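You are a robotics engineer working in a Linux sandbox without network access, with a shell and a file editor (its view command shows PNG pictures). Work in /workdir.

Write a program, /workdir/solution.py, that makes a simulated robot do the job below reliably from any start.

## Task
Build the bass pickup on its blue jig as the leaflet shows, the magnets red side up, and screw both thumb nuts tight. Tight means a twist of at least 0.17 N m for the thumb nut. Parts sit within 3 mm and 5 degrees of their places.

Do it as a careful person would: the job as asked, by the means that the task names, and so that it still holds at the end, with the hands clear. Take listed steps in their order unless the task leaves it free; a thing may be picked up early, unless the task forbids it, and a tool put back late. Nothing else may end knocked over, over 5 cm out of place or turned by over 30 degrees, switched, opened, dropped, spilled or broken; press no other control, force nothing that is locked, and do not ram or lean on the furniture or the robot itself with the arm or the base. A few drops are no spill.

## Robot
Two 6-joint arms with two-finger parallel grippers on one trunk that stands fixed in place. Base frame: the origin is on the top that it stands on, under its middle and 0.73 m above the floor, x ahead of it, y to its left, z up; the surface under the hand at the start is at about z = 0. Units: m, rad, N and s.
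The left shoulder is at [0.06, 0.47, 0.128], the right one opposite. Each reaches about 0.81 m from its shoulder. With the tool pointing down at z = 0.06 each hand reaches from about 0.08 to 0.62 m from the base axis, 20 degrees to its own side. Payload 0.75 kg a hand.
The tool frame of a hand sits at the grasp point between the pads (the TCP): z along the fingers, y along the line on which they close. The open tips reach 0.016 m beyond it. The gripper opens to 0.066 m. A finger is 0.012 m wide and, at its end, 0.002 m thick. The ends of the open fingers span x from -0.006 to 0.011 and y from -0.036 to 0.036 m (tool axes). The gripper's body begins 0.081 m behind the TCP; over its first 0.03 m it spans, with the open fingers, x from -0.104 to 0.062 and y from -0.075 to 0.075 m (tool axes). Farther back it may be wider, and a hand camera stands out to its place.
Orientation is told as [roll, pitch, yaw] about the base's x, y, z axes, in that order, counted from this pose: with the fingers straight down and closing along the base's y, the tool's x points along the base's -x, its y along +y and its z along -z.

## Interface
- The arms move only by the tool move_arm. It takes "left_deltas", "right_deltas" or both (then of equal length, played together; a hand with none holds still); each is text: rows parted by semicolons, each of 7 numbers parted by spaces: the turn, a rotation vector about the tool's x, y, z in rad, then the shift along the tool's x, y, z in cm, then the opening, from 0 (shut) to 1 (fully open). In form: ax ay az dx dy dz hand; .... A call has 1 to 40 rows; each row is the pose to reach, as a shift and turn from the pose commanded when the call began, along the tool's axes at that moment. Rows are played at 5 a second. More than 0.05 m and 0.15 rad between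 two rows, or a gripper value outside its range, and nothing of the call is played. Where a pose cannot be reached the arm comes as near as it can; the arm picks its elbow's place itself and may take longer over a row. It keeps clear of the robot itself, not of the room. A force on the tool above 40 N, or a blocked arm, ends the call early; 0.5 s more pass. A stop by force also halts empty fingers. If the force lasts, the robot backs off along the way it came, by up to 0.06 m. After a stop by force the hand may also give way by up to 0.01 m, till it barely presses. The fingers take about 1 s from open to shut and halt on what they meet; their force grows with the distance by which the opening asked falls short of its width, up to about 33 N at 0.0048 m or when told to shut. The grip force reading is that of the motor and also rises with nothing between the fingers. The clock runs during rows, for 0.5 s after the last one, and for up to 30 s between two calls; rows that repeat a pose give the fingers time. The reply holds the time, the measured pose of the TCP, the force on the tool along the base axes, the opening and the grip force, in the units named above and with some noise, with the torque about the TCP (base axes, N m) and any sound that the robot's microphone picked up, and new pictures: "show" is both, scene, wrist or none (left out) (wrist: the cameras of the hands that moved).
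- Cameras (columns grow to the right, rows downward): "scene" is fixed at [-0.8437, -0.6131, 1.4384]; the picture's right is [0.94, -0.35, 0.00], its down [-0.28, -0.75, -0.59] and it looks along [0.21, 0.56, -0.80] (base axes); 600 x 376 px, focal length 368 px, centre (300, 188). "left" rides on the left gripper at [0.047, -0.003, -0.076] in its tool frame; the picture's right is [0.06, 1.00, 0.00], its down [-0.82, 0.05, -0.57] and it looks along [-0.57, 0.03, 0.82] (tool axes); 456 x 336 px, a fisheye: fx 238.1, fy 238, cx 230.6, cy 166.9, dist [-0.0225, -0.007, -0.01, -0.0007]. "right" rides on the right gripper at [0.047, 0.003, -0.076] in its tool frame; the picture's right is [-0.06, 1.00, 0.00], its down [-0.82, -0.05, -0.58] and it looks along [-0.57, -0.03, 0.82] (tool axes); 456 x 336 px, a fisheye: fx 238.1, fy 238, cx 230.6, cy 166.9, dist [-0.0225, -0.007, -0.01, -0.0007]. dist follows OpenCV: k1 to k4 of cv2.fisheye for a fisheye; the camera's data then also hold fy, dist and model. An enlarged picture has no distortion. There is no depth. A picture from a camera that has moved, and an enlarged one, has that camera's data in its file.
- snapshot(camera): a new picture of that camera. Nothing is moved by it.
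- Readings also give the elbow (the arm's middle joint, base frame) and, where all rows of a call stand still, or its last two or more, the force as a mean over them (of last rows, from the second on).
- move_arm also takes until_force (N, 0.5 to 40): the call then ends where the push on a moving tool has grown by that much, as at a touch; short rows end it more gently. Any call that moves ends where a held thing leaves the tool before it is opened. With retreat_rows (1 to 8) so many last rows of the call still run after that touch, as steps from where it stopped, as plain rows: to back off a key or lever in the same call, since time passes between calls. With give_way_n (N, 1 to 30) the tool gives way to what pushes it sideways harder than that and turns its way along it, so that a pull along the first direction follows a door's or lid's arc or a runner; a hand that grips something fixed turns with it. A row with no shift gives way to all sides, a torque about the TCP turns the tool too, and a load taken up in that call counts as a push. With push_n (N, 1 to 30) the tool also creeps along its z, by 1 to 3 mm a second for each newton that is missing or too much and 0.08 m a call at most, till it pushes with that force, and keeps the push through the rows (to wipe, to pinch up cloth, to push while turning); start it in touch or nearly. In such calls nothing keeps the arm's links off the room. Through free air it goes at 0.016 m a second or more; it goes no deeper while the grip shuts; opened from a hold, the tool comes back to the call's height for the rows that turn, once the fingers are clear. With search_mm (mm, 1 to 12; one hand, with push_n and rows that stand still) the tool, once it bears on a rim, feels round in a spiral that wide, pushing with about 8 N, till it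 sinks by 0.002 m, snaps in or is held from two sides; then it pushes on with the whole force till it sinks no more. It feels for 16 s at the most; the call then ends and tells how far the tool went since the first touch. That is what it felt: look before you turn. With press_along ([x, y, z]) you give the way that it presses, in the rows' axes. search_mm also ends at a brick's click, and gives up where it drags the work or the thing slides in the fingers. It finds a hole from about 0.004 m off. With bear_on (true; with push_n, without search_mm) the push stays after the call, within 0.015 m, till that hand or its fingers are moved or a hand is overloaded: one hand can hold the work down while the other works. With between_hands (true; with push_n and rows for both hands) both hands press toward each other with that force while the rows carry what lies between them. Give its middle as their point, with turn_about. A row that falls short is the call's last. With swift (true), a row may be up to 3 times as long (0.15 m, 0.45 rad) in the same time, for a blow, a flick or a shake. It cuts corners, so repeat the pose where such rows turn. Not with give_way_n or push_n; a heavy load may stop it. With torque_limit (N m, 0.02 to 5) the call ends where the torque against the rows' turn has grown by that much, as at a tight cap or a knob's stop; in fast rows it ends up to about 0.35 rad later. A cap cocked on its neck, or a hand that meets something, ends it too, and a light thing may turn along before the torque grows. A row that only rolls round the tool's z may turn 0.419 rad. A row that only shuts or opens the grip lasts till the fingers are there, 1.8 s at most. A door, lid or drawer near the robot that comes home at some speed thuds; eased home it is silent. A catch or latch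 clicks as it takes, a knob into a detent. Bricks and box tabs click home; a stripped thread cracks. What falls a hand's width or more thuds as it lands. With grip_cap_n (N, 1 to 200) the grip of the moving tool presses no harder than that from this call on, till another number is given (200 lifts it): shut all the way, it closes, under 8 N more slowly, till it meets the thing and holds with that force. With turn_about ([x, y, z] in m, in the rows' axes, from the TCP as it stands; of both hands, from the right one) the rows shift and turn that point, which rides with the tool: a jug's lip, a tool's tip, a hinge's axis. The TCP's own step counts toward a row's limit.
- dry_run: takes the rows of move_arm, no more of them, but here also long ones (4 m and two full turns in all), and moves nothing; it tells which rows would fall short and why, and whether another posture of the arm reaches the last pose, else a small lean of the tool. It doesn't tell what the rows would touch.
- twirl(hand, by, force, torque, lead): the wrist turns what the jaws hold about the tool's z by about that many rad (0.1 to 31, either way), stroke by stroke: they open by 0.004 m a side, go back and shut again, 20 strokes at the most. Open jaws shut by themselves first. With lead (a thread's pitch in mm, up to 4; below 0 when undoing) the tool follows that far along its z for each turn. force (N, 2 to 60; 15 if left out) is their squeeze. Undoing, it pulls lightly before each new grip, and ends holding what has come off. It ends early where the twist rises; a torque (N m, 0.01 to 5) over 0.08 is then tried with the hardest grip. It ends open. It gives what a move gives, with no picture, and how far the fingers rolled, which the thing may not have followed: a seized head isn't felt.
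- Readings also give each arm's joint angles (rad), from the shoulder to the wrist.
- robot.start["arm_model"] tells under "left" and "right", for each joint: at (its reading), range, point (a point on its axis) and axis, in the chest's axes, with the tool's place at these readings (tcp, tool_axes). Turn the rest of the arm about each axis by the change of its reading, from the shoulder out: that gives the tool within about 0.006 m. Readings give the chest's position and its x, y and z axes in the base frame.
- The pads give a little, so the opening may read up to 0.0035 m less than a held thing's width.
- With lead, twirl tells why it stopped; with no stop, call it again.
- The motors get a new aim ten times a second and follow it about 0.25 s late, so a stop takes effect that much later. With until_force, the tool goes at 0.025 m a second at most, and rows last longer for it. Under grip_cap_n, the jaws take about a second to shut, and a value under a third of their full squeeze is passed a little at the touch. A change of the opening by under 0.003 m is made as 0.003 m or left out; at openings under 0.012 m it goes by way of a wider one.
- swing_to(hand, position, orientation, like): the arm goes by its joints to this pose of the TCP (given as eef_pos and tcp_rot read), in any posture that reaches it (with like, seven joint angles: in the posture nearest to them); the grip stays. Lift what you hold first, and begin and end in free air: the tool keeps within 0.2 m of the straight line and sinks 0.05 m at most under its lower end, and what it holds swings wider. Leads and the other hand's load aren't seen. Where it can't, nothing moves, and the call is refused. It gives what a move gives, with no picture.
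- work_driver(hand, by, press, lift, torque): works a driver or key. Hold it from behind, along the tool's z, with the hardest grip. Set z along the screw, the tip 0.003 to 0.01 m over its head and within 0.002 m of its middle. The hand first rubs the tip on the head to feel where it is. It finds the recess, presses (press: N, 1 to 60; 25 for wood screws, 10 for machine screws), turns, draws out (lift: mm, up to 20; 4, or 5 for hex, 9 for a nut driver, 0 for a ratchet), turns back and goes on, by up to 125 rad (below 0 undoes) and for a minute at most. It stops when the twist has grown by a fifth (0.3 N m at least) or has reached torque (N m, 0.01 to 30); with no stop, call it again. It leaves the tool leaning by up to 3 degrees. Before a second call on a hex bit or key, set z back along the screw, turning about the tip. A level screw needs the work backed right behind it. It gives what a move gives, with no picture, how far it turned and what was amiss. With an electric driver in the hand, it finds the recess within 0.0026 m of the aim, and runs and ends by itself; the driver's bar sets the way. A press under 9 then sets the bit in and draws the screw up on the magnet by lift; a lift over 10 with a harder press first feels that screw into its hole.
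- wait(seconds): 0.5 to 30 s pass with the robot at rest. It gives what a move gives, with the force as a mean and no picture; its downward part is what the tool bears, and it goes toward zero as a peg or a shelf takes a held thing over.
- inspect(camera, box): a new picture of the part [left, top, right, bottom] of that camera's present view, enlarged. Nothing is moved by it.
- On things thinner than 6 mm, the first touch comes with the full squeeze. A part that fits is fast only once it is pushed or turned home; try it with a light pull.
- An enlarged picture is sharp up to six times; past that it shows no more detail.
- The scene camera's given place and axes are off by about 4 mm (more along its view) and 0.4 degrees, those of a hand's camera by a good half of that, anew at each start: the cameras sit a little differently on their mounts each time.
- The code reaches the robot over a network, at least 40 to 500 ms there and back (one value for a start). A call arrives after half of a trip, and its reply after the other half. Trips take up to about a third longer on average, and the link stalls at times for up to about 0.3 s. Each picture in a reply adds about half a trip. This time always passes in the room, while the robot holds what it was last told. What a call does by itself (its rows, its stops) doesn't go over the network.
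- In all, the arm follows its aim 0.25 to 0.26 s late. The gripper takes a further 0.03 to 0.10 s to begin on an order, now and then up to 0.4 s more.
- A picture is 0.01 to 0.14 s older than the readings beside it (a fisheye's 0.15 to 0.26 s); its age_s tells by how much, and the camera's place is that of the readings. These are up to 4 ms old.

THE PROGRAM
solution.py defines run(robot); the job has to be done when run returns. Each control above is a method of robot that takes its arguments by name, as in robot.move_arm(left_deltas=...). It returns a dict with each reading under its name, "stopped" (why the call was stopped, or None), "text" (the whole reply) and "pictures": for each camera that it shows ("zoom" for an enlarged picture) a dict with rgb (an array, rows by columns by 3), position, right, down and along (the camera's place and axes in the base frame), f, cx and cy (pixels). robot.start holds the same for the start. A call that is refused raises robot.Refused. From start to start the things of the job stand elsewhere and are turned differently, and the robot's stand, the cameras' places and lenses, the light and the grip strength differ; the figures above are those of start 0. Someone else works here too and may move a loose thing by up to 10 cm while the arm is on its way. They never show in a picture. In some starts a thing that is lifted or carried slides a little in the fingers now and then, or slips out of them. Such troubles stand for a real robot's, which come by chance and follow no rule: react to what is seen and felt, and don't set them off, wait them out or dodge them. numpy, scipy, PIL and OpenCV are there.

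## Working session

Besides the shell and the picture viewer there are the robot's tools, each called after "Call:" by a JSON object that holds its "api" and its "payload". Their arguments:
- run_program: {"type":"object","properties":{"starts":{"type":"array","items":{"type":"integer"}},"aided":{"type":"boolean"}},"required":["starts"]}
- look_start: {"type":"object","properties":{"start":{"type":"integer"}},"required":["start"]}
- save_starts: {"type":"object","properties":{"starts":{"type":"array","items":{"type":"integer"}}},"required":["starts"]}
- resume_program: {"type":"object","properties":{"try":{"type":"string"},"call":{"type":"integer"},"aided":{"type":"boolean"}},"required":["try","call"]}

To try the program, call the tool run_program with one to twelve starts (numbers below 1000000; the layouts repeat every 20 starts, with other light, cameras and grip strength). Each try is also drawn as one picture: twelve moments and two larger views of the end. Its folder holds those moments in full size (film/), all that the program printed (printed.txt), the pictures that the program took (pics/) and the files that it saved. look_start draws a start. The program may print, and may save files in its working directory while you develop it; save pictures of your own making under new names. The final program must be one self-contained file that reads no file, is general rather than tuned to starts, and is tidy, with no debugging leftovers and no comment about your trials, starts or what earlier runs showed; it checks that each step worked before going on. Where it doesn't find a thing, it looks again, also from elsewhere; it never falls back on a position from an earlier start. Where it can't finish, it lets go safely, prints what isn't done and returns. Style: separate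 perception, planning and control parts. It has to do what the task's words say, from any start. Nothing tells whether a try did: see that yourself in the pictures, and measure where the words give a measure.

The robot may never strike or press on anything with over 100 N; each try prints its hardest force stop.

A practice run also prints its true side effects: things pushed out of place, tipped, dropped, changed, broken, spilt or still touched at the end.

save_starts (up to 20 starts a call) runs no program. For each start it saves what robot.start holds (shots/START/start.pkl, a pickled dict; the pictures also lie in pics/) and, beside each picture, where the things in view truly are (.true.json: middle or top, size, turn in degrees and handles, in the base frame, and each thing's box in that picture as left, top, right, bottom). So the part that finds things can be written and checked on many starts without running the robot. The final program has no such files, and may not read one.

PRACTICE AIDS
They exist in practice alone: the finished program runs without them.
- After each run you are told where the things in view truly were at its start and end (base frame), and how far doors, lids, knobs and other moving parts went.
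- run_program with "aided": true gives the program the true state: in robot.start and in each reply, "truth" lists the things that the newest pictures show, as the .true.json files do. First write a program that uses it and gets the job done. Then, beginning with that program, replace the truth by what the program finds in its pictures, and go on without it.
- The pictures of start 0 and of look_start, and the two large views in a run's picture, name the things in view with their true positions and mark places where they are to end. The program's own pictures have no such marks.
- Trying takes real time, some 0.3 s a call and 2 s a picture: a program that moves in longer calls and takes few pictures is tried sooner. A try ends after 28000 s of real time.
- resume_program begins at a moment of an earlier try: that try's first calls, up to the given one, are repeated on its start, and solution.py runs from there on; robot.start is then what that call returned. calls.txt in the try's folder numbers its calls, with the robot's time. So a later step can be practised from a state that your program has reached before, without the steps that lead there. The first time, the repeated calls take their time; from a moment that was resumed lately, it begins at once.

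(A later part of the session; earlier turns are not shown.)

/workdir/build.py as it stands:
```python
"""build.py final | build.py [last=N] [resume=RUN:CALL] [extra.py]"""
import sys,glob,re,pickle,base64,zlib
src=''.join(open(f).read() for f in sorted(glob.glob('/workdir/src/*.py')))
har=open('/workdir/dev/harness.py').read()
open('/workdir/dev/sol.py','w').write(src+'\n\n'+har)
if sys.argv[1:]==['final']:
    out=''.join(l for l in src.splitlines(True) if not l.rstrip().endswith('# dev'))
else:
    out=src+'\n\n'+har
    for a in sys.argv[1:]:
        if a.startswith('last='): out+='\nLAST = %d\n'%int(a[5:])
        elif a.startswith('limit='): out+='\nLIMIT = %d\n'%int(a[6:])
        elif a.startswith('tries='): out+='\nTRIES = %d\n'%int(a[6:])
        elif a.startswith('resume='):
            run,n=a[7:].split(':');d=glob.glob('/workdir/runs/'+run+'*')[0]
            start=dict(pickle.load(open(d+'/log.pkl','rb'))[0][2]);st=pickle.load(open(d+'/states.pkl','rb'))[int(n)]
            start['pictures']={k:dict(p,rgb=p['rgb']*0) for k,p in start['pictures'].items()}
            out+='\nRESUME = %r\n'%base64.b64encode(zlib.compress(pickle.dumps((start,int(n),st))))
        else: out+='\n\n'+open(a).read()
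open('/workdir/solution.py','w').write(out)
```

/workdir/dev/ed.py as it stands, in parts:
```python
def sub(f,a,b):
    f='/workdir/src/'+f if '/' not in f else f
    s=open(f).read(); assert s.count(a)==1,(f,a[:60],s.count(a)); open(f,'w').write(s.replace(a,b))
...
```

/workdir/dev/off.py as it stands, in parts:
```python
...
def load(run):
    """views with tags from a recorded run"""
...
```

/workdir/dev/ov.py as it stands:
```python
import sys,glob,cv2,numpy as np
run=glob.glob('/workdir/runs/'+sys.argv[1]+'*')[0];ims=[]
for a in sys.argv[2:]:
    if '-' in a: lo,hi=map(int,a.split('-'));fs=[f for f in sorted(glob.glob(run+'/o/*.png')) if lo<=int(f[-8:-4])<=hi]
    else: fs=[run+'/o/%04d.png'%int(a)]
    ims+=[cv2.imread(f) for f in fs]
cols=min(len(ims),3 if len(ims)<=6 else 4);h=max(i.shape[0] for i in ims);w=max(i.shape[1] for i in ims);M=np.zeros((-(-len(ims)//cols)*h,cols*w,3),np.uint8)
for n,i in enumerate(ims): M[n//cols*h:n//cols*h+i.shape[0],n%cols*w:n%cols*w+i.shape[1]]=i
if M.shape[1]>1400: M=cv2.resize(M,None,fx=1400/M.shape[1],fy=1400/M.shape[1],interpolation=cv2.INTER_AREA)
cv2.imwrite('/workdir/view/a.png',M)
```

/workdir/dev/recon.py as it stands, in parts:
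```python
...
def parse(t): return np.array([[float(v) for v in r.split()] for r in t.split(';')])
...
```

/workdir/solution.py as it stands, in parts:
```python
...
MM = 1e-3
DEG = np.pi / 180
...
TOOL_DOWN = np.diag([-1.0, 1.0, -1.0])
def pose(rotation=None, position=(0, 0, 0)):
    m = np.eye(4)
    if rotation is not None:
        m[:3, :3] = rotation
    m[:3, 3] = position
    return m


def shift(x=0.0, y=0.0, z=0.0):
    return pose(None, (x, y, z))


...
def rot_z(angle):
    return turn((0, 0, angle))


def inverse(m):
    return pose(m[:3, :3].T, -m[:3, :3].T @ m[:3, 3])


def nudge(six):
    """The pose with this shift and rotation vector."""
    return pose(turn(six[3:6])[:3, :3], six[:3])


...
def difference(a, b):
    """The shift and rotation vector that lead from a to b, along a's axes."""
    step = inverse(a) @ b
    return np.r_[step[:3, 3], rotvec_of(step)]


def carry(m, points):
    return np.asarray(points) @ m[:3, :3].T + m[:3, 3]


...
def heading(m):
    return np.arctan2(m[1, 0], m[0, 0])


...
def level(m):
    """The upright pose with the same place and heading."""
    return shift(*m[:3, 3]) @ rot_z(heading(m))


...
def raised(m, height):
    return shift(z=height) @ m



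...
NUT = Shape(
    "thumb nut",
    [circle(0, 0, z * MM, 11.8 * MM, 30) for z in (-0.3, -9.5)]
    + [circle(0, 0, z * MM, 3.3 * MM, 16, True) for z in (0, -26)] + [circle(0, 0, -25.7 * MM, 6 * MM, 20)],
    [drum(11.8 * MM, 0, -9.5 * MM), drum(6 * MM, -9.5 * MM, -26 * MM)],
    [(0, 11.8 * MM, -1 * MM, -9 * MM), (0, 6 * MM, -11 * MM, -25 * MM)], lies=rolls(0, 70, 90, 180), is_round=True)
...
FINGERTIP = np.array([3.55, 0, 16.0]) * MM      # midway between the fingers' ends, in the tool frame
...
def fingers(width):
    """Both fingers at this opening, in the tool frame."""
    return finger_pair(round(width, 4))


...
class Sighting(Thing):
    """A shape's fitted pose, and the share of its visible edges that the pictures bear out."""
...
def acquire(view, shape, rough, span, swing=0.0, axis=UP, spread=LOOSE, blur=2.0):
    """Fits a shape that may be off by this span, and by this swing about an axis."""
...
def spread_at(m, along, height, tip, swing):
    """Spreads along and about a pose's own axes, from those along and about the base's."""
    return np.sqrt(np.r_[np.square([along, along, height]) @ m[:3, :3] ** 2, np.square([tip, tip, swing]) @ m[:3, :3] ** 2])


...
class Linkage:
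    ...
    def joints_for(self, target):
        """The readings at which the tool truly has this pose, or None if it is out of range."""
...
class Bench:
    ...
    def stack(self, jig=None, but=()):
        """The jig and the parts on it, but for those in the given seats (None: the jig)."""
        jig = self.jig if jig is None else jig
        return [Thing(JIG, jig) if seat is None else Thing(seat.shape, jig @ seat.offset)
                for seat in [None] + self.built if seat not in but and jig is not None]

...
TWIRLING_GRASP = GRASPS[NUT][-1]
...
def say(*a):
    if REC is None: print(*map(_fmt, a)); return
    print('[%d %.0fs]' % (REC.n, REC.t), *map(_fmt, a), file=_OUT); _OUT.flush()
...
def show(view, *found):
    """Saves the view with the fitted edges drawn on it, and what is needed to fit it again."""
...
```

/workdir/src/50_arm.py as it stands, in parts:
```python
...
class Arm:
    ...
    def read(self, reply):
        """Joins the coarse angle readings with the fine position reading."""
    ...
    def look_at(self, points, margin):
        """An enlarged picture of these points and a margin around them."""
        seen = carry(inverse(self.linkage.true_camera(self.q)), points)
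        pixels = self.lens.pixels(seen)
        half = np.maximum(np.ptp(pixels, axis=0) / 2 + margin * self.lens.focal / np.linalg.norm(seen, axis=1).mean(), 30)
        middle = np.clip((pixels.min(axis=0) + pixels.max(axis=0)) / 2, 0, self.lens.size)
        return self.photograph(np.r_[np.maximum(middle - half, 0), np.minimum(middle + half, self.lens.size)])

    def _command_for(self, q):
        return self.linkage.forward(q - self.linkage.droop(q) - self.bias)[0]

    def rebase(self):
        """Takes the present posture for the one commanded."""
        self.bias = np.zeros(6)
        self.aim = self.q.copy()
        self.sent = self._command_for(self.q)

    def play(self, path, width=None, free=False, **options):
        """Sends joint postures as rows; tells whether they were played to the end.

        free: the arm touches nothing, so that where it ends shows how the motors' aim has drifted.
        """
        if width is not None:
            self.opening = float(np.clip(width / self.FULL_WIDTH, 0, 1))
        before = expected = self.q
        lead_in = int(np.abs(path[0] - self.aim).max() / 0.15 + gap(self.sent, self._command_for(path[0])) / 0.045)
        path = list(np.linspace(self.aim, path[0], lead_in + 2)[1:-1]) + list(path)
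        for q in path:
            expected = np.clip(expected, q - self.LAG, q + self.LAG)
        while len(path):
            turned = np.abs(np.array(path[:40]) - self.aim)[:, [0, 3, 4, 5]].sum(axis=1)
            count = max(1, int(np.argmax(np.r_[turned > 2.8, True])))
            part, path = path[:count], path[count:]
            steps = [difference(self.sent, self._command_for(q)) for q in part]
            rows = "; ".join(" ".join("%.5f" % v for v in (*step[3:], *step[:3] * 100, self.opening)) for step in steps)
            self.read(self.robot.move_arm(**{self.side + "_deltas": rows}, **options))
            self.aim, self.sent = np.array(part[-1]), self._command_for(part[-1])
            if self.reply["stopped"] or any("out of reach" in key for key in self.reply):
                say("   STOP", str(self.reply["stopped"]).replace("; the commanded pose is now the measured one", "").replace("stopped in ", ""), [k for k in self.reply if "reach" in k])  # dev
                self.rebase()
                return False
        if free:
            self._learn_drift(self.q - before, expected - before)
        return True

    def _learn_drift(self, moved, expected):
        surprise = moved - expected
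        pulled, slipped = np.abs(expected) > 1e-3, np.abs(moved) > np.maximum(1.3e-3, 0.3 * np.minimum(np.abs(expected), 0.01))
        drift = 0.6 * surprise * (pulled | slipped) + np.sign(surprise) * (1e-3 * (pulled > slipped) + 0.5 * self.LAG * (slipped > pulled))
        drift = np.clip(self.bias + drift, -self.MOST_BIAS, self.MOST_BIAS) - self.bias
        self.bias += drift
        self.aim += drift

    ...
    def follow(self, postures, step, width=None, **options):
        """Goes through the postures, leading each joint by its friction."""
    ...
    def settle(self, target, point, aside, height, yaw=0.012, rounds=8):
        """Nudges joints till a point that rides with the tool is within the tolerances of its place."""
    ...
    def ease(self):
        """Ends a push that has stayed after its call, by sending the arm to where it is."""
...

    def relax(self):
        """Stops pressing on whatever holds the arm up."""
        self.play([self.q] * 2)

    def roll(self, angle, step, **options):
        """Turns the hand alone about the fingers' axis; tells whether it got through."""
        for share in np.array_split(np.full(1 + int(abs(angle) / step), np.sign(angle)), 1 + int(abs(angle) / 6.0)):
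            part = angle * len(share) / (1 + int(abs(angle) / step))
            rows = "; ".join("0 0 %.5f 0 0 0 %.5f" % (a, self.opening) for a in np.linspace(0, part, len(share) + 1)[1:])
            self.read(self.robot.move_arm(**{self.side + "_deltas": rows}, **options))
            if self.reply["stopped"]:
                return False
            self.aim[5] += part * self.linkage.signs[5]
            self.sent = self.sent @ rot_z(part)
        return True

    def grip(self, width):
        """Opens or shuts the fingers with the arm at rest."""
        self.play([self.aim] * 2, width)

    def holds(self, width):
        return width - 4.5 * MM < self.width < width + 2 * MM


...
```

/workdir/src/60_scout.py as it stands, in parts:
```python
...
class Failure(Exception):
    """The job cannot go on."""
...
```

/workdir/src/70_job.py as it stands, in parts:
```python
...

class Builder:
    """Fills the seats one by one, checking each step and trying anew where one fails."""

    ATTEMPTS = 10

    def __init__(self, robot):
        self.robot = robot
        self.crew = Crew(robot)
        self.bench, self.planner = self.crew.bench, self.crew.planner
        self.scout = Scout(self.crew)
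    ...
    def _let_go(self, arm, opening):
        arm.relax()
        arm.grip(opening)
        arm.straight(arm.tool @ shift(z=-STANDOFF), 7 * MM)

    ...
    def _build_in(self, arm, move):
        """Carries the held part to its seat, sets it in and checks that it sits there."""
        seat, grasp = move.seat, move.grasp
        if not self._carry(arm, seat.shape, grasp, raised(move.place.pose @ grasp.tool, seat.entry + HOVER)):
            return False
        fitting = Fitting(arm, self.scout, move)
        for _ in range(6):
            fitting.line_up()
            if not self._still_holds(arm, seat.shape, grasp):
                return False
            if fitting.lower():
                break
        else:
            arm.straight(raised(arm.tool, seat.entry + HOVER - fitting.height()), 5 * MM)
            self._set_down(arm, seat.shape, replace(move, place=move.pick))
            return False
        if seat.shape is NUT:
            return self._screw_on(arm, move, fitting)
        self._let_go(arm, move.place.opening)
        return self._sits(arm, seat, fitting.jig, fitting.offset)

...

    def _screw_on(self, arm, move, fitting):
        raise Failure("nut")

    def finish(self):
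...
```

```bash
cd /workdir/dev; cat ed.py; cat > e1.py <<'E'
from ed import *
A='/workdir/src/50_arm.py'
sub(A,'''            steps = [difference(self.sent, self._command_for(q)) for q in part]
            rows = "; ".join(" ".join("%.5f" % v for v in (*step[3:], *step[:3] * 100, self.opening)) for step in steps)
            self.read(self.robot.move_arm(**{self.side + "_deltas": rows}, **options))
            self.aim, self.sent = np.array(part[-1]), self._command_for(part[-1])
            if self.reply["stopped"] or any("out of reach" in key for key in self.reply):
                say("   STOP", str(self.reply["stopped"]).replace("; the commanded pose is now the measured one", "").replace("stopped in ", ""), [k for k in self.reply if "reach" in k])  # dev
                self.rebase()
                return False
        if free:
            self._learn_drift(self.q - before, expected - before)
        return True
''','''            if not self._send([difference(self.sent, self._command_for(q)) for q in part], part[-1], options):
                return False
        if free:
            self._learn_drift(self.q - before, expected - before)
        return True

    def _send(self, steps, aim, options):
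        rows = "; ".join(" ".join("%.5f" % v for v in (*step[3:], *step[:3] * 100, self.opening)) for step in steps)
        self.read(self.robot.move_arm(**{self.side + "_deltas": rows}, **options))
        if self.reply["stopped"] or any("out of reach" in key for key in self.reply):
            say("   STOP", str(self.reply["stopped"]).replace("; the commanded pose is now the measured one", "").replace("stopped in ", ""), [k for k in self.reply if "reach" in k])  # dev
            self.rebase()
            return False
        self.aim, self.sent = np.array(aim), self.sent @ nudge(steps[-1])
        return True
''')
s=open(A).read(); i=s.index('    def roll(self'); j=s.index('    def grip(self')
s=s[:i]+'''    def roll(self, angle, step, **options):
        """Turns the hand alone about the fingers' axis, at most to its joint's end; tells whether nothing stopped it."""
        aim, sign = self.aim.copy(), self.linkage.signs[5]
        aim[5] = np.clip(aim[5] + sign * angle, *self.linkage.limits[5] + (0.1, -0.1))
        angle = sign * (aim[5] - self.aim[5])
        return self._send(np.linspace(0, angle, 2 + int(abs(angle) / step))[1:, None] * np.eye(6)[5], aim, options)

    def swivel(self, centre, angle, **options):
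        """Turns the hand about the upright through a point; tells whether nothing stopped it."""
        postures = [self.linkage.joints_for(shift(*centre) @ rot_z(part) @ shift(*-centre) @ self.tool)
                    for part in np.linspace(0, angle, 5)[1:]]
        return any(q is None for q in postures) or self.follow(postures, 5 * MM, **options)

    def met_torque(self):
        return "torque" in (self.reply["stopped"] or "")

'''+s[j:]
open(A,'w').write(s)

S='/workdir/src/60_scout.py'
s=open(S).read()
s+='''
    def sight_nut(self, arm, m):
        """The nut on its stud, which was last seen at this pose; None if it does not show there."""
        view = arm.look_at(carry(m, NUT.corners), 8 * MM)
        view.others = self.bench.stack()
        spread = spread_at(m, 2 * MM, 3 * MM, 0.01, 0.015)
        found = max((acquire(view, NUT, raised(m, rise * MM), 3 * MM, spread=spread) for rise in (1, -1.5)), key=Sighting.support)
        say("  nut", round(found.score, 2), found.count, (found.pose - m)[:3, 3] * 1e3, "in tool", (inverse(arm.tool) @ found.pose)[:3, 3] * 1e3); show(view, found)  # dev
        return level(found.pose) if found.score > self.SURE else None
'''
open(S,'w').write(s)

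J='/workdir/src/70_job.py'
sub(J,'''class Builder:
''','''class Screwing:
    """A thumb nut on its stud, run down in long strokes of the wrist and tightened in short ones."""

    OPENING = 36 * MM
    DEPTH = 8 * MM              # how far the fingers reach down the nut's head
    SNUG, TIGHT = 0.08, 0.24    # N m

    def __init__(self, arm, scout, fitting):
        self.arm, self.scout = arm, scout
        self.seat_height = carry(fitting.jig, fitting.seat.offset[:3, 3])[2]
        self.nut = level(fitting.jig @ shift(z=fitting.seat.thread) @ fitting.seat.offset)

    def height(self):
        return self.nut[2, 3] - self.seat_height

    def take_hold(self, roll_back, offset):
        """Lets go, turns the hand back and grips the nut anew, so far off the wrist's axis."""
        arm = self.arm
        arm.relax(self.OPENING)
        arm.roll(-roll_back, 0.4)
        for _ in range(3):
            nut = self.scout.sight_nut(arm, self.nut)
            if nut is not None:
                self.nut = nut
                target = shift(*nut[:3, 3]) @ rot_z(heading(arm.tool) + np.pi) @ pose(TOOL_DOWN) @ shift(-offset, 0, self.DEPTH - FINGERTIP[2])
                arm.settle(target, FINGERTIP, 0.8 * MM, 0.9 * MM, 0.2, 4)
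                arm.grip(0)
                return arm.holds(TWIRLING_GRASP.width)
            arm.roll(0.6, 0.4)
        return False

    def run_down(self):
        """Turns the nut till it bears on the cover; where it binds early, it is turned back first."""
        arm = self.arm
        for _ in range(14):
            if not self.take_hold(2 * np.pi, 0.4 * MM):
                return False
            if not arm.roll(2 * np.pi, 0.35, torque_limit=self.SNUG):
                arm.ease()
                if self.height() < 3 * MM:
                    return True
                arm.roll(-np.pi, 0.35)
        return False

    def tighten(self):
        """Twists the nut, held in the middle of the pads, till the torque is reached twice running."""
        arm, reached = self.arm, 0
        for _ in range(6):
            if not self.take_hold(1.2, FINGERTIP[0]):
                return False
            arm.swivel(self.nut[:3, 3], -1.0, torque_limit=self.TIGHT)
            reached += arm.met_torque()
            arm.ease()
            if reached == 2:
                return True
        return False


class Builder:
''')
sub(J,'''            return self._screw_on(arm, move, fitting)''','''            return self._screw_on(arm, fitting)''')
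sub(J,'''    def _screw_on(self, arm, move, fitting):
        raise Failure("nut")
''','''    def _screw_on(self, arm, fitting):
        screwing = Screwing(arm, self.scout, fitting)
        tight = screwing.run_down() and screwing.tighten()
        self._let_go(arm, screwing.OPENING)
        return tight
''')
sub(J,'''        arm.relax()
        arm.grip(opening)
''','''        arm.relax(opening)
''')
sub(A,'''    def relax(self):
        """Stops pressing on whatever holds the arm up."""
        self.play([self.q] * 2)
''','''    def relax(self, width):
        """Stops pressing on whatever holds the arm up, and opens the fingers."""
        self.play([self.q] * 2)
        self.grip(width)
''')
E
python3 e1.py
cat > nut2.py <<'E'
def _yaws(): return [(t['name'][-3:], t['yaw'], [round(v*1e3) for v in t['centre'][:2]]) for t in REC.truth if t['name'] in ('thumb nut', 'pickup cover') and t['centre'][2] > 0.05]
def _snd(arm): return [(k, v) for k, v in arm.reply.items() if 'sound' in k or 'hear' in k or 'micro' in k]
COUNT = []
def _tighten(self):
    arm = self.arm; COUNT.append(1); misses = 0
    def after(tag, q0):
        say(tag, 'rolled', (q0 - arm.q[5]) / DEG, 'trip', arm.met_torque(), 'Tz', arm.reply[arm.side + '_wrist_torque'][2] * 1e3, 'w', arm.width * 1e3, _snd(arm))
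    if len(COUNT) == 2:
        self.take_hold(2.5, 1.5 * MM); say('before', _yaws()); q0 = arm.q[5]
        r = self.robot_twirl(); arm.read(r); arm.opening = arm.width / 0.066; say('TWIRL', r['text'].split('chest axes')[1][-200:].replace('\n', ' | ')); arm.ease()
    for limit in (0.12, 0.16, 0.2, 0.24, 0.28, 0.33, 0.4) if len(COUNT) == 1 else (0.2, 0.24, 0.24, 0.28, 0.33):
        if len(COUNT) == 1:
            if not self.take_hold(1.1, FINGERTIP[0]): return False
            say('before', _yaws()); q0 = arm.q[5]
            arm.swivel(self.nut[:3, 3], -0.9, torque_limit=limit)
        else:
            if not self.take_hold(1.1, 2.2 * MM): return False
            say('before', _yaws()); q0 = arm.q[5]
            arm.roll(0.9, 0.2, torque_limit=limit)
        after('LIMIT %.2f' % limit, q0); trip = arm.met_torque()
        self.scout.sight_nut(arm, self.nut); say('after', _yaws())
        arm.ease()
        misses = 0 if trip else misses + 1
        if misses == 2: break
    return True
Screwing.tighten = _tighten
Screwing.robot_twirl = lambda self: self.arm.robot.twirl(hand=self.arm.side, by=1.5, torque=0.22, force=30)
E
cd ..; python3 build.py resume=016_start5:429 limit=2400 dev/nut2.py && python3 -c "import ast;ast.parse(open('solution.py').read())"
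```

```text
def sub(f,a,b):
    f='/workdir/src/'+f if '/' not in f else f
    s=open(f).read(); assert s.count(a)==1,(f,a[:60],s.count(a)); open(f,'w').write(s.replace(a,b))
def between(f,a,b,new):
    """replace from the start of a up to (not including) b"""
    f='/workdir/src/'+f
    s=open(f).read(); assert s.count(a)==1,(f,a,s.count(a)); i=s.index(a); j=s.index(b,i) if b else len(s); open(f,'w').write(s[:i]+new+s[j:])
```

Call:
{"api": "resume_program", "payload": {"try": "016_start5", "call": 429, "aided": true}}

```text
start 5: the program ran to its end; ended at 1263 s after 246 calls; force stops 0; side effects: none; picture: runs/021_start5/film.png
truly, at the start (base frame, m): baseplate middle [0.23, 0.24, 0.021], turned -90.0 degrees; spacer frame middle [0.315, 0.24, 0.024], turned -90.0 degrees; bar magnet middle [0.388, 0.275, 0.023], turned -90.0 degrees; bar magnet middle [0.388, 0.205, 0.023], turned -90.0 degrees; wound coil middle [0.267, -0.168, 0.025], turned -132.0 degrees; wound coil middle [0.467, -0.222, 0.021], turned 95.0 degrees; pole piece middle [0.265, 0.146, 0.025], turned -55.0 degrees; pole piece middle [0.43, -0.244, 0.025], turned 30.0 degrees; pole piece middle [0.314, -0.233, 0.025], turned -13.0 degrees; pole piece middle [0.179, -0.205, 0.025], turned -115.0 degrees; pole piece middle [0.439, -0.117, 0.025], turned -172.0 degrees; pole piece middle [0.354, -0.335, 0.025], turned -169.0 degrees; pole piece middle [0.194, -0.179, 0.025], turned 78.0 degrees; pole piece middle [0.162, -0.099, 0.013], turned 172.0 degrees; pickup cover middle [0.447, 0.081, 0.02], turned -104.0 degrees; thumb nut middle [0.196, 0.029, 0.025], turned -156.0 degrees
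truly, at the end (base frame, m): baseplate middle [0.32, 0.035, 0.041], turned -90.0 degrees; spacer frame middle [0.32, 0.036, 0.046], turned -90.0 degrees; wound coil middle [0.332, 0.035, 0.056], turned 90.0 degrees; wound coil middle [0.308, 0.035, 0.056], turned -90.0 degrees; pole piece middle [0.332, 0.064, 0.055], turned 15.0 degrees; pole piece middle [0.332, 0.007, 0.055], turned 124.0 degrees; pole piece middle [0.331, 0.026, 0.055], turned -34.0 degrees; pole piece middle [0.308, 0.026, 0.055], turned -124.0 degrees; pole piece middle [0.331, 0.045, 0.055], turned -146.0 degrees; pole piece middle [0.309, 0.007, 0.055], turned 174.0 degrees; pole piece middle [0.308, 0.045, 0.055], turned -11.0 degrees; pole piece middle [0.308, 0.064, 0.055], turned 61.0 degrees; pickup cover middle [0.32, 0.034, 0.059], turned 90.0 degrees; thumb nut middle [0.32, 0.095, 0.066], turned 9.0 degrees; thumb nut middle [0.32, -0.025, 0.066], turned -105.0 degrees; teal t-shirt middle [0.29, -0.456, 0.035], its own corners (two of the hem, then the upper outer ends) [[0.285, -0.537, 0.002], [0.267, -0.461, 0.001], [0.388, -0.44, 0.001], [0.217, -0.517, 0.003]], the middle of its top edge [0.343, -0.364, 0.002], 17% lying open
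```

```bash
cd /workdir; cat runs/021_start5/dev.txt | cut -c1-260
```

```text
[429 0s] === STATE 15
[429 0s] MOVE thumb nut 0 [204.4 30.6 25.0] (left seat cost 0.01 lean 0.00 0.00 open 37.60 drop 0.00 [328.3 97.4 86.8])
[431 844s]   sight thumb nut 0.70 74 [-0.5 -0.7 -2.3 -1.3 0.1 0.0]
[432 846s]    settle 0 True [0.4 -0.8 0.1 -2.6 -3.0 0.4]
[433 848s]    settle 0 True [-0.0 0.1 -0.1 0.3 -3.0 -1.2]
[434 849s]   gripped 22.60 30.40 [0.9 0.8 -0.1 -3.4 1.2 0.5]
[438 860s]   held thumb nut 0.79 56 [0.9 0.1 -0.8 17.4 -8.1 -0.2]
[438 860s]   stack jig 0.89 43 [-0.5 -0.1 -0.8 -0.1 -0.3 -0.7]
[440 862s]   held thumb nut 0.75 55 [0.0 -0.0 -0.1 4.8 -2.1 0.0]
[440 862s]   stack jig 0.95 26 [0.0 0.1 -0.0 0.2 -0.3 0.7]
[442 865s]    settle 2 True [0.2 0.0 0.5 -6.4 -2.5 -1.7]
[443 867s]   in 8.80 5.50 [0.3 0.1 0.0 -16.5 -0.5 -2.8]
[444 870s]   in 5.44 5.50 [0.6 -0.0 0.0 -5.0 -0.3 -3.1]
[444 870s]   in 5.44 5.50 [0.6 -0.0 0.0 -5.0 -0.3 -3.1]
[448 873s]   nut 0.58 76 [-0.7 -0.3 -0.0] in tool [-0.6 -0.4 8.8]
[452 880s]    settle 4 True [0.3 -0.7 0.3 12.3 -2.6 -35.0]
[458 893s]   nut 0.67 76 [0.4 -0.5 -0.0] in tool [1.3 -0.3 7.5]
[459 895s]    settle 1 True [-0.5 -0.4 0.2 16.8 2.1 -47.2]
[465 908s]   nut 0.71 76 [-0.1 0.2 -0.7] in tool [0.4 -0.1 8.1]
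[465 908s]    settle 0 True [0.1 0.2 -0.2 18.2 -2.0 0.1]
[471 921s]   nut 0.65 76 [-0.0 0.3 -1.6] in tool [-0.4 0.1 9.3]
[473 924s]    settle 2 True [0.4 -0.0 0.7 6.4 -1.7 -7.0]
[479 937s]   nut 0.66 77 [0.2 -0.3 -0.4] in tool [0.8 -0.3 7.7]
[479 937s]    settle 0 True [0.5 -0.2 0.3 6.6 -2.7 0.0]
[485 952s]   nut 0.64 76 [-0.0 0.1 -0.9] in tool [0.3 0.0 8.5]
[485 952s]    settle 0 True [-0.0 0.1 -0.5 5.8 -0.7 0.0]
[491 966s]   nut 0.65 76 [0.0 0.1 -0.8] in tool [1.7 -0.6 9.4]
[494 970s]    settle 3 True [0.3 -0.5 0.8 2.6 -3.5 -11.8]
[496 976s]    STOP row 11 (left hand): the torque grew by the amount asked ()
[497 977s]    eased [-0.0 -0.1 0.2 0.1 -0.3 5.5] None
[501 981s]   nut 0.63 72 [-0.2 0.6 -0.6] in tool [1.3 1.2 7.7]
[502 983s]    settle 1 True [0.6 0.4 0.2 9.8 11.9 -2.5]
[503 984s] before ((ver 90.00 (320 35)) (nut 44.00 (320 95)))
[504 985s]    STOP row 3 (left hand): the torque grew by the amount asked ()
[504 985s] LIMIT 0.12 rolled 3.61 trip True Tz -70.00 w 22.50 ()
[505 985s]   nut 0.67 51 [0.1 -0.2 -0.7] in tool [2.9 0.1 8.5]
[505 985s] after ((ver 90.00 (320 35)) (nut 42.00 (320 95)))
[506 987s]    eased [-0.1 -0.2 0.3 0.3 -0.4 5.4] None
[510 990s]   nut 0.61 73 [0.1 -0.1 -0.8] in tool [1.3 3.0 8.8]
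[511 992s]    settle 1 True [0.6 -0.1 -0.9 -6.3 -0.1 11.0]
[512 994s] before ((ver 90.00 (320 34)) (nut 42.00 (320 95)))
[513 996s]    STOP row 6 (left hand): the torque grew by the amount asked ()
[513 996s] LIMIT 0.16 rolled 26.07 trip True Tz -90.00 w 22.60 ()
[514 996s]   nut 0.72 53 [-0.0 -0.1 0.1] in tool [4.0 0.0 8.3]
[514 996s] after ((ver 90.00 (320 34)) (nut 30.00 (320 95)))
[515 997s]    eased [-0.1 -0.3 0.4 0.1 -0.7 4.5] None
[519 1001s]   nut 0.66 74 [-0.0 -0.4 0.4] in tool [1.8 3.9 8.1]
[521 1004s]    settle 2 True [-0.5 0.3 -0.7 -1.9 0.6 45.7]
[522 1006s] before ((ver 90.00 (320 34)) (nut 31.00 (320 95)))
[523 1010s] LIMIT 0.20 rolled 51.53 trip False Tz 90.00 w 22.70 ()
[524 1010s]   nut 0.69 56 [-0.3 0.3 0.4] in tool [4.4 0.0 7.4]
[524 1010s] after ((ver 90.00 (320 34)) (nut 14.00 (320 95)))
[525 1012s]    eased [0.0 0.8 -0.5 0.2 0.3 1.0] None
[529 1016s]   nut 0.70 74 [0.0 0.3 -0.1] in tool [1.6 3.7 7.0]
[532 1020s]    settle 3 True [-0.2 -0.1 0.2 -2.7 -5.0 23.2]
[533 1022s] before ((ver 90.00 (320 34)) (nut 14.00 (320 95)))
[534 1026s] LIMIT 0.24 rolled 51.29 trip False Tz 80.00 w 22.50 ()
[535 1026s]   nut 0.72 58 [0.1 0.2 -0.1] in tool [4.6 0.0 6.6]
[535 1026s] after ((ver 90.00 (320 34)) (nut 6.00 (320 95)))
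[536 1028s]    eased [-0.5 1.0 -1.3 0.8 1.3 -0.4] None
[539 1032s] === STATE 16
[539 1032s] MOVE thumb nut 0 [198.2 -27.6 25.0] (right seat cost 0.01 lean 0.00 0.00 open 37.60 drop 0.00 [328.7 -22.6 86.8])
[542 1040s]   sight thumb nut 0.72 74 [0.0 1.0 -1.7 -0.2 0.0 0.0]
[543 1042s]    settle 0 True [1.0 0.1 1.0 -1.6 -4.1 0.2]
[544 1043s]    settle 0 True [-0.4 0.8 -0.2 1.1 2.2 -1.5]
[545 1045s]   gripped 22.60 29.90 [0.5 -0.5 -0.2 1.7 -0.1 -1.2]
[548 1049s]   held thumb nut 0.87 58 [0.5 -0.1 -0.7 -1.8 -1.4 0.0]
[548 1049s]   stack jig 0.91 71 [-0.5 -0.2 -1.3 -0.1 0.0 0.5]
[550 1052s]   held thumb nut 0.82 58 [0.1 -0.0 -0.1 -2.1 2.5 0.0]
[550 1052s]   stack jig 0.97 59 [0.1 0.1 -0.1 0.1 -0.2 0.4]
[556 1061s]    settle 6 False [0.2 -0.9 -0.9 -2.1 -1.0 -0.6]
[557 1063s]   in 13.66 5.50 [-0.9 -0.5 0.0 0.7 -1.9 -0.4]
[558 1065s]   in 6.61 5.50 [0.1 0.0 0.0 5.3 -7.7 -0.7]
[558 1065s]   in 6.61 5.50 [0.1 0.0 0.0 5.3 -7.7 -0.7]
[562 1069s]   nut 0.63 77 [-0.0 0.1 1.1] in tool [0.1 -1.0 6.4]
[566 1075s]    settle 4 False [1.3 1.9 0.8 -3.5 -3.2 -59.5]
[572 1089s]   nut 0.65 76 [0.0 0.1 -0.6] in tool [0.4 -0.4 8.4]
[572 1089s]    settle 0 True [-0.4 0.2 -0.5 -11.5 2.5 -0.0]
[578 1101s]   nut 0.63 76 [0.3 0.0 -0.6] in tool [-1.7 0.7 10.0]
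[582 1108s]    settle 4 True [-0.6 -0.0 -0.1 -12.9 8.8 -36.3]
[588 1120s]   nut 0.62 74 [-0.1 -0.1 -1.3] in tool [0.6 0.2 10.7]
[592 1126s]    settle 4 False [0.4 0.9 0.2 -3.5 6.4 -103.0]
[598 1140s]   nut 0.66 76 [0.0 0.0 -0.3] in tool [1.3 -1.0 8.1]
[601 1145s]    settle 3 True [-0.2 -0.3 -0.2 -7.6 9.2 -56.8]
[607 1157s]   nut 0.67 76 [-0.2 -0.1 -1.8] in tool [0.4 -0.5 9.2]
[610 1162s]    settle 3 True [-0.3 -0.7 -0.3 -10.0 11.4 -87.7]
[616 1174s]   nut 0.62 73 [-0.2 0.1 -0.9] in tool [1.2 0.2 9.0]
[620 1181s]    settle 4 True [0.2 -0.0 -0.9 -6.7 9.9 -121.8]
[622 1186s]    STOP row 11 (right hand): the torque grew by the amount asked ()
[623 1187s]    eased [0.0 0.4 -0.7 0.2 0.3 -4.0] None
[627 1192s]   nut 0.63 73 [-0.1 -0.3 -1.0] in tool [-0.6 -0.0 10.0]
[628 1193s]    settle 1 True [-0.6 0.4 -0.8 -2.7 7.9 -46.7]
[629 1195s] before ((ver 90.00 (320 34)) (nut 9.00 (320 95)) (nut -83.00 (320 -25)))
[630 1207s] TWIRL : [[1.0, 0.0, 0.0], [0.0, 1.0, 0.0], [0.0, 0.0, 1.0]] | fingers rolled: 0.14 | strokes: 2 | stopped: the twist at the wrist rose to the torque asked for
[631 1208s]    eased [-0.2 0.2 -0.3 0.1 2.4 -0.7] None
[635 1211s]   nut 0.69 73 [0.0 0.1 0.2] in tool [0.3 0.5 8.7]
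[636 1213s]    settle 1 True [-0.0 -0.6 -0.9 -1.9 8.2 -28.6]
[637 1215s] before ((ver 90.00 (320 34)) (nut 9.00 (320 95)) (nut -102.00 (320 -25)))
[638 1216s]    STOP row 3 (right hand): the torque grew by the amount asked ()
[638 1216s] LIMIT 0.20 rolled -6.71 trip True Tz -180.00 w 22.70 ()
[639 1216s]   nut 0.68 53 [-0.1 -0.0 0.0] in tool [0.4 -0.2 9.0]
[639 1216s] after ((ver 90.00 (320 34)) (nut 9.00 (320 95)) (nut -103.00 (320 -25)))
[640 1217s]    eased [0.4 0.2 -0.3 -0.9 0.0 -5.2] None
[644 1220s]   nut 0.65 73 [-0.1 0.1 0.1] in tool [0.6 -0.3 9.0]
[646 1224s]    settle 2 True [0.1 0.6 0.6 3.1 7.5 -68.1]
[647 1225s] before ((ver 90.00 (320 34)) (nut 9.00 (320 95)) (nut -103.00 (320 -25)))
[648 1226s]    STOP row 3 (right hand): the torque grew by the amount asked ()
[648 1226s] LIMIT 0.24 rolled -9.90 trip True Tz -150.00 w 22.70 ()
[649 1226s]   nut 0.69 56 [-0.0 -0.3 -0.4] in tool [2.2 -0.1 7.9]
[649 1226s] after ((ver 90.00 (320 34)) (nut 9.00 (320 95)) (nut -103.00 (320 -25)))
[650 1228s]    eased [-0.1 0.2 -1.0 0.2 1.0 -4.1] None
[654 1231s]   nut 0.67 73 [0.0 -0.2 0.1] in tool [2.1 -0.3 8.0]
[654 1231s]    settle 0 True [-0.3 0.2 0.0 3.2 9.3 0.0]
[655 1232s] before ((ver 90.00 (320 34)) (nut 9.00 (320 95)) (nut -103.00 (320 -25)))
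[656 1235s] LIMIT 0.24 rolled -50.46 trip False Tz 290.00 w 22.70 ()
[657 1235s]   nut 0.65 54 [-0.1 0.1 -0.6] in tool [2.1 -0.2 8.7]
[657 1235s] after ((ver 90.00 (320 34)) (nut 9.00 (320 95)) (nut -104.00 (320 -25)))
[658 1236s]    eased [0.3 0.7 -1.2 -0.5 0.9 4.2] None
[662 1240s]   nut 0.61 73 [-0.1 0.2 -0.0] in tool [1.5 1.4 8.5]
[666 1246s]    settle 4 False [0.2 -0.8 -1.1 -5.3 -3.5 11.4]
[667 1248s] before ((ver 90.00 (320 34)) (nut 9.00 (320 95)) (nut -104.00 (320 -25)))
[668 1250s] LIMIT 0.28 rolled -50.27 trip False Tz 290.00 w 22.70 ()
[669 1250s]   nut 0.64 53 [-0.0 -0.1 -0.8] in tool [4.0 -0.2 9.2]
[669 1250s] after ((ver 90.00 (320 34)) (nut 9.00 (320 95)) (nut -105.00 (320 -25)))
[670 1251s]    eased [-0.0 0.3 -0.5 0.3 0.1 5.0] None
[673 1256s] === STATE 17
[675 1263s] real 2032 s, cpu 5 s, 147 MB
```

```bash
cd /workdir/dev; cat > b.py <<'E'
import pickle,numpy as np
L=pickle.load(open('../runs/021_start5/log.pkl','rb'))
n=429;last=None
for name,k,r in L[2:]:
    n+=1
    if name in('inspect','snapshot'): continue
    side='left' if n<540 else 'right'
    rows=k.get(side+'_deltas')
    d=np.array([[float(v) for v in x.split()] for x in rows.split(';')]) if rows else None
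    if d is not None and (abs(d[-1,2])>0.3) or name!='move_arm' or 500<n<537 or 627<n<672:
        print(n,name[:5],'' if d is None else '%2d az %5.2f op %.2f'%(len(d),d[-1,2],d[-1,6]),k.get('torque_limit',''),'T',r[side+'_wrist_torque'],'F',r[side+'_ft_force'],'q6',r[side+'_joint angles'][6],'g',r[side+'_grip_force'],'t %.1f'%r['time'],'STOP' if r['stopped'] else '')
E
python3 b.py | tr -d ',' 
```

```text
430 move_ 19 az  1.83 op 0.57  T [0.0 -0.01 0.0] F [-0.6 1.9 -0.5] q6 -2.133 g 0.2 t 844.0 
436 move_ 24 az -2.60 op 0.00  T [-0.08 0.0 -0.03] F [1.5 -1.6 -0.3] q6 0.25 g 29.7 t 856.8 
437 move_ 14 az -1.33 op 0.00  T [0.02 -0.06 -0.04] F [0.6 -0.3 -0.2] q6 1.485 g 29.5 t 860.2 
447 move_  4 az -1.41 op 0.55  T [-0.02 -0.03 -0.04] F [-0.1 -0.7 0.8] q6 2.883 g 0.0 t 873.3 
454 move_ 17 az  5.81 op 0.00 0.08 T [-0.09 0.03 0.07] F [0.2 0.8 0.4] q6 -2.885 g 30.3 t 887.1 
457 move_ 15 az -5.78 op 0.55  T [0.03 0.0 -0.05] F [0.0 -1.5 0.9] q6 2.882 g 0.0 t 893.1 
461 move_ 17 az  5.82 op 0.00 0.08 T [0.0 0.04 0.05] F [0.1 -0.4 0.1] q6 -2.889 g 29.9 t 901.6 
464 move_ 15 az -5.78 op 0.55  T [0.06 0.02 -0.02] F [1.1 -0.6 1.0] q6 2.883 g 0.0 t 907.6 
467 move_ 17 az  5.79 op 0.00 0.08 T [-0.01 0.04 0.03] F [0.7 -1.5 0.4] q6 -2.885 g 29.6 t 914.7 
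470 move_ 15 az -5.78 op 0.55  T [0.02 -0.02 -0.04] F [1.2 -0.6 -0.2] q6 2.882 g 0.1 t 920.7 
475 move_ 17 az  5.79 op 0.00 0.08 T [-0.06 0.04 0.05] F [0.2 -1.5 0.3] q6 -2.889 g 30.0 t 931.4 
478 move_ 15 az -5.78 op 0.55  T [-0.01 -0.01 0.0] F [0.0 -0.4 0.1] q6 2.878 g 0.0 t 937.4 
481 move_ 17 az  5.79 op 0.00 0.08 T [-0.01 -0.06 0.07] F [-0.1 0.0 0.3] q6 -2.889 g 29.6 t 945.3 
484 move_ 15 az -5.78 op 0.55  T [-0.04 0.02 -0.06] F [1.8 -1.4 -0.8] q6 2.889 g 0.1 t 951.5 
487 move_ 17 az  5.79 op 0.00 0.08 T [0.11 -0.02 0.01] F [1.3 0.0 -0.4] q6 -2.887 g 30.1 t 959.6 
490 move_ 15 az -5.78 op 0.55  T [-0.02 0.02 -0.05] F [-0.3 0.0 -0.2] q6 2.878 g 0.1 t 965.7 
496 move_ 17 az  5.79 op 0.00 0.08 T [-0.02 -0.02 -0.16] F [0.9 -0.4 2.6] q6 -0.449 g 29.8 t 976.1 STOP
497 swing   T [-0.12 -0.09 0.02] F [-1.2 0.1 2.7] q6 -0.443 g 30.0 t 977.0 
500 move_  3 az -1.10 op 0.55  T [-0.05 0.03 -0.02] F [-0.4 0.0 -0.4] q6 0.648 g 0.0 t 980.9 
502 move_  4 az -0.00 op 0.55  T [-0.03 0.04 0.0] F [-0.4 2.1 -0.3] q6 0.654 g 0.1 t 982.8 
503 move_  2 az -0.00 op 0.00  T [0.03 -0.05 -0.05] F [-1.8 1.0 1.7] q6 0.654 g 30.0 t 984.2 
504 move_ 11 az  0.90 op 0.00 0.12 T [0.11 -0.09 -0.07] F [0.9 -1.2 -0.8] q6 0.592 g 30.0 t 985.4 STOP
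506 swing   T [0.13 -0.06 0.08] F [0.0 0.4 -0.2] q6 0.597 g 29.8 t 986.6 
507 move_  2 az -0.01 op 0.00  T [-0.05 -0.02 0.02] F [-0.9 0.7 1.1] q6 0.597 g 30.1 t 987.7 
508 move_  2 az  0.00 op 0.55  T [-0.06 -0.02 0.0] F [-1.7 1.9 -0.4] q6 0.597 g 0.1 t 989.0 
509 move_  3 az -1.10 op 0.55  T [-0.04 -0.03 -0.01] F [-1.5 1.5 -0.6] q6 1.684 g 0.0 t 990.3 
511 move_  4 az  0.02 op 0.55  T [-0.01 -0.03 0.01] F [-0.9 0.7 0.1] q6 1.67 g 0.0 t 992.1 
512 move_  2 az -0.00 op 0.00  T [-0.03 0.09 -0.02] F [-0.8 1.2 1.6] q6 1.67 g 30.5 t 993.6 
513 move_ 11 az  0.90 op 0.00 0.16 T [0.01 -0.03 -0.09] F [1.0 -0.4 -1.0] q6 1.216 g 30.1 t 996.0 STOP
515 swing   T [-0.03 -0.1 0.06] F [-0.5 0.9 0.6] q6 1.22 g 29.8 t 997.2 
516 move_  2 az -0.00 op 0.00  T [0.02 -0.02 0.05] F [-0.9 0.2 2.6] q6 1.22 g 29.7 t 998.3 
517 move_  2 az -0.00 op 0.55  T [-0.02 -0.06 -0.01] F [-1.3 0.3 0.8] q6 1.22 g 0.2 t 999.5 
518 move_  3 az -1.10 op 0.55  T [0.05 0.02 -0.05] F [0.2 0.7 -1.0] q6 2.309 g 0.0 t 1000.8 
520 move_  4 az  0.01 op 0.55  T [0.01 0.01 0.03] F [2.4 -1.9 0.0] q6 2.316 g 0.0 t 1002.6 
521 move_  4 az  0.05 op 0.55  T [0.01 0.0 -0.01] F [0.7 -0.9 0.0] q6 2.262 g 0.1 t 1004.1 
522 move_  2 az -0.00 op 0.00  T [0.05 0.04 -0.02] F [0.8 -1.0 5.3] q6 2.262 g 29.9 t 1005.6 
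523 move_ 11 az  0.90 op 0.00 0.2 T [-0.21 -0.08 0.09] F [0.6 0.8 -0.4] q6 1.363 g 30.5 t 1010.5 
525 swing   T [0.12 0.07 0.07] F [-0.3 -0.3 5.2] q6 1.363 g 30.1 t 1011.6 
526 move_  2 az -0.00 op 0.00  T [0.09 0.07 0.02] F [-1.2 -0.3 5.7] q6 1.365 g 29.8 t 1012.7 
527 move_  2 az -0.00 op 0.55  T [0.02 -0.02 -0.01] F [-0.6 0.7 0.0] q6 1.365 g 0.1 t 1014.4 
528 move_  3 az -1.10 op 0.55  T [0.03 -0.02 -0.01] F [0.0 0.3 0.0] q6 2.452 g 0.1 t 1015.7 
530 move_  4 az  0.00 op 0.55  T [0.01 -0.04 -0.01] F [-0.1 -0.4 -1.2] q6 2.461 g 0.1 t 1017.5 
531 move_  4 az  0.04 op 0.55  T [-0.01 0.07 0.01] F [1.3 -0.2 0.3] q6 2.421 g 0.0 t 1019.0 
532 move_  4 az -0.00 op 0.55  T [-0.03 -0.02 -0.04] F [-0.4 0.1 -0.6] q6 2.426 g 0.0 t 1020.5 
533 move_  2 az -0.00 op 0.00  T [-0.08 -0.04 0.04] F [-0.2 1.0 0.8] q6 2.426 g 29.9 t 1021.8 
534 move_ 11 az  0.90 op 0.00 0.24 T [-0.11 -0.18 0.08] F [-0.3 1.1 -2.2] q6 1.531 g 29.9 t 1026.3 
536 swing   T [-0.11 -0.16 0.04] F [0.3 1.3 -1.2] q6 1.531 g 29.9 t 1027.5 
541 move_ 17 az -1.06 op 0.57  T [0.03 0.0 -0.02] F [0.3 -0.2 -0.9] q6 0.243 g 0.1 t 1039.7 
547 move_ 10 az -0.51 op 0.00  T [0.06 -0.01 -0.03] F [-0.7 -0.7 -1.6] q6 -0.518 g 29.7 t 1049.3 
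561 move_  6 az -2.37 op 0.55  T [-0.02 0.02 -0.03] F [1.7 4.1 0.2] q6 -2.882 g 0.1 t 1069.1 
568 move_ 17 az  5.84 op 0.00 0.08 T [0.03 -0.29 0.06] F [-0.1 -0.2 -1.3] q6 2.876 g 29.7 t 1082.8 
571 move_ 15 az -5.77 op 0.55  T [0.0 0.01 -0.04] F [1.7 1.2 -0.1] q6 -2.885 g 0.1 t 1088.9 
574 move_ 17 az  5.79 op 0.00 0.08 T [-0.03 -0.17 0.09] F [0.5 0.4 -1.2] q6 2.876 g 30.2 t 1095.3 
577 move_ 15 az -5.77 op 0.55  T [-0.02 -0.02 -0.03] F [0.7 2.1 0.1] q6 -2.887 g 0.0 t 1101.4 
584 move_ 17 az  5.82 op 0.00 0.08 T [-0.04 -0.12 0.05] F [0.0 0.0 -0.6] q6 2.88 g 29.5 t 1113.8 
587 move_ 15 az -5.77 op 0.55  T [-0.02 0.01 -0.04] F [-1.3 -1.6 -0.2] q6 -2.889 g 0.1 t 1119.9 
594 move_ 17 az  5.89 op 0.00 0.08 T [-0.11 -0.13 0.06] F [-1.1 0.8 1.4] q6 2.885 g 29.6 t 1134.4 
597 move_ 15 az -5.78 op 0.55  T [-0.07 0.03 -0.02] F [-0.2 0.0 -0.5] q6 -2.882 g 0.0 t 1140.5 
603 move_ 17 az  5.83 op 0.00 0.08 T [-0.14 -0.16 0.06] F [-0.3 0.1 0.6] q6 2.887 g 30.1 t 1150.7 
606 move_ 15 az -5.78 op 0.55  T [0.01 0.05 -0.04] F [-0.3 1.0 -0.4] q6 -2.882 g 0.2 t 1156.8 
612 move_ 17 az  5.87 op 0.00 0.08 T [-0.05 -0.13 0.05] F [-0.6 -1.7 -0.7] q6 2.885 g 29.8 t 1168.2 
615 move_ 15 az -5.78 op 0.55  T [0.05 0.01 -0.01] F [-2.0 -2.8 -0.6] q6 -2.882 g 0.1 t 1174.3 
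622 move_ 17 az  5.90 op 0.00 0.08 T [0.09 0.13 -0.19] F [0.9 0.1 1.3] q6 0.155 g 30.5 t 1186.1 STOP
623 swing   T [0.1 0.0 -0.03] F [-0.5 -2.5 0.3] q6 0.15 g 30.0 t 1187.0 
626 move_  7 az -2.50 op 0.55  T [-0.02 0.02 -0.08] F [-0.2 -0.9 0.4] q6 -2.34 g 0.1 t 1191.5 
628 move_  4 az -0.04 op 0.55  T [-0.03 -0.01 -0.05] F [0.2 -1.6 -0.8] q6 -2.388 g 0.0 t 1193.3 
629 move_  2 az -0.00 op 0.00  T [-0.05 0.0 0.01] F [1.7 0.9 -0.9] q6 -2.388 g 29.5 t 1194.8 
630 twirl   T [-0.04 0.02 -0.02] F [1.0 1.6 -0.5] q6 -1.991 g 0.1 t 1207.0 STOP
631 swing   T [0.05 -0.04 0.02] F [-1.3 -2.3 -0.1] q6 -1.991 g 0.0 t 1207.8 
632 move_  2 az -0.00 op 0.54  T [0.04 -0.04 0.0] F [-0.6 -2.0 -0.5] q6 -1.991 g 0.1 t 1209.0 
633 move_  2 az -0.00 op 0.55  T [0.04 0.01 0.03] F [-1.7 -1.5 -0.4] q6 -1.991 g 0.1 t 1210.0 
634 move_  3 az -0.90 op 0.55  T [0.01 0.0 -0.05] F [-0.3 -1.2 -0.5] q6 -2.882 g 0.1 t 1211.3 
636 move_  4 az -0.02 op 0.55  T [-0.02 -0.01 -0.03] F [-0.3 0.3 -0.4] q6 -2.909 g 0.2 t 1213.2 
637 move_  2 az  0.00 op 0.00  T [0.02 -0.02 0.02] F [-1.2 -1.8 0.4] q6 -2.909 g 29.8 t 1214.6 
638 move_  5 az  0.90 op 0.00 0.2 T [-0.01 0.04 -0.18] F [0.1 1.3 1.0] q6 -2.793 g 29.8 t 1215.8 STOP
640 swing   T [-0.08 -0.09 0.09] F [-1.5 -1.4 1.4] q6 -2.798 g 30.0 t 1217.0 
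641 move_  2 az -0.01 op 0.00  T [0.12 -0.03 0.04] F [-0.2 -1.8 0.6] q6 -2.798 g 30.0 t 1218.0 
642 move_  2 az -0.00 op 0.55  T [0.06 0.03 0.02] F [-1.9 -2.8 -0.2] q6 -2.798 g 0.1 t 1219.3 
643 move_  1 az -0.10 op 0.55  T [-0.04 0.03 -0.03] F [-1.7 -1.8 -1.1] q6 -2.883 g 0.1 t 1220.3 
645 move_  4 az -0.01 op 0.55  T [-0.05 0.03 -0.06] F [0.3 0.3 -0.2] q6 -2.901 g 0.0 t 1222.1 
646 move_  4 az -0.05 op 0.55  T [-0.02 -0.02 -0.02] F [0.3 -1.1 0.3] q6 -2.951 g 0.1 t 1223.6 
647 move_  2 az -0.00 op 0.00  T [0.07 0.04 -0.03] F [0.0 -2.1 -0.3] q6 -2.951 g 29.8 t 1225.0 
648 move_  5 az  0.90 op 0.00 0.24 T [0.0 0.04 -0.15] F [0.7 1.5 2.0] q6 -2.777 g 29.2 t 1226.2 STOP
650 swing   T [0.14 0.02 0.06] F [-1.0 -2.3 -0.3] q6 -2.782 g 30.2 t 1227.5 
651 move_  2 az -0.00 op 0.00  T [0.16 0.0 0.08] F [-1.4 -1.8 0.7] q6 -2.782 g 30.6 t 1228.6 
652 move_  2 az -0.00 op 0.55  T [0.07 0.02 0.04] F [-0.5 -2.2 -1.2] q6 -2.782 g 0.1 t 1229.9 
653 move_  1 az -0.11 op 0.55  T [-0.02 0.01 -0.02] F [-0.2 -2.0 -0.5] q6 -2.889 g 0.0 t 1230.8 
655 move_  2 az  0.00 op 0.00  T [0.03 0.01 0.05] F [-0.9 -2.6 0.2] q6 -2.889 g 30.0 t 1232.4 
656 move_  5 az  0.90 op 0.00 0.24 T [-0.01 -0.05 0.29] F [0.0 -0.2 0.3] q6 -2.009 g 29.9 t 1234.9 
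658 swing   T [0.13 -0.04 0.07] F [-2.4 -2.6 0.4] q6 -2.004 g 29.9 t 1236.1 
659 move_  2 az  0.00 op 0.00  T [0.11 -0.04 0.03] F [-1.8 -1.9 -0.2] q6 -2.004 g 29.7 t 1237.2 
660 move_  2 az -0.00 op 0.55  T [0.05 -0.01 0.0] F [-0.7 -3.4 -0.9] q6 -2.004 g 0.1 t 1238.5 
661 move_  3 az -0.89 op 0.55  T [0.01 -0.03 -0.01] F [-2.1 -2.5 -0.8] q6 -2.882 g 0.0 t 1239.8 
663 move_  4 az  0.02 op 0.55  T [0.04 -0.04 -0.05] F [-2.0 -3.5 0.1] q6 -2.889 g 0.1 t 1241.6 
664 move_  4 az  0.03 op 0.55  T [-0.04 0.01 0.05] F [-0.4 0.9 1.0] q6 -2.857 g 0.1 t 1243.1 
665 move_  4 az -0.01 op 0.55  T [0.0 0.02 0.01] F [0.9 0.8 -0.7] q6 -2.866 g 0.0 t 1244.5 
666 move_  4 az -0.01 op 0.55  T [-0.02 0.02 0.02] F [0.9 1.8 1.6] q6 -2.88 g 0.0 t 1246.0 
667 move_  2 az  0.00 op 0.00  T [-0.05 0.06 0.04] F [2.0 2.8 2.5] q6 -2.88 g 30.5 t 1247.5 
668 move_  5 az  0.90 op 0.00 0.28 T [-0.05 -0.02 0.29] F [0.7 2.3 -0.8] q6 -2.002 g 29.5 t 1250.0 
670 swing   T [0.05 -0.02 0.03] F [-2.3 -2.7 -4.2] q6 -1.997 g 29.5 t 1251.3 
671 move_  2 az  0.01 op 0.00  T [0.11 -0.06 0.07] F [-1.5 -2.2 -3.3] q6 -1.997 g 29.9 t 1252.3 
674 move_ 23 az  2.65 op 1.00  T [0.02 0.03 0.01] F [1.8 1.3 1.4] q6 -0.002 g 0.0 t 1261.2 
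675 move_  6 az  0.40 op 1.00  T [0.01 -0.01 0.02] F [-0.1 -0.7 0.4] q6 0.305 g 0.0 t 1263.1 
```

```bash
cd /workdir/dev; python3 ov.py 021_start5 505 514 524 535 639 649 657 669; ls ../runs/021_start5/film
```

```text
00_839s.png
01_887s.png
02_887s.png
03_937s.png
04_988s.png
05_1040s.png
06_1040s.png
07_1095s.png
08_1153s.png
09_1215s.png
10_1215s.png
11_1263s.png
```

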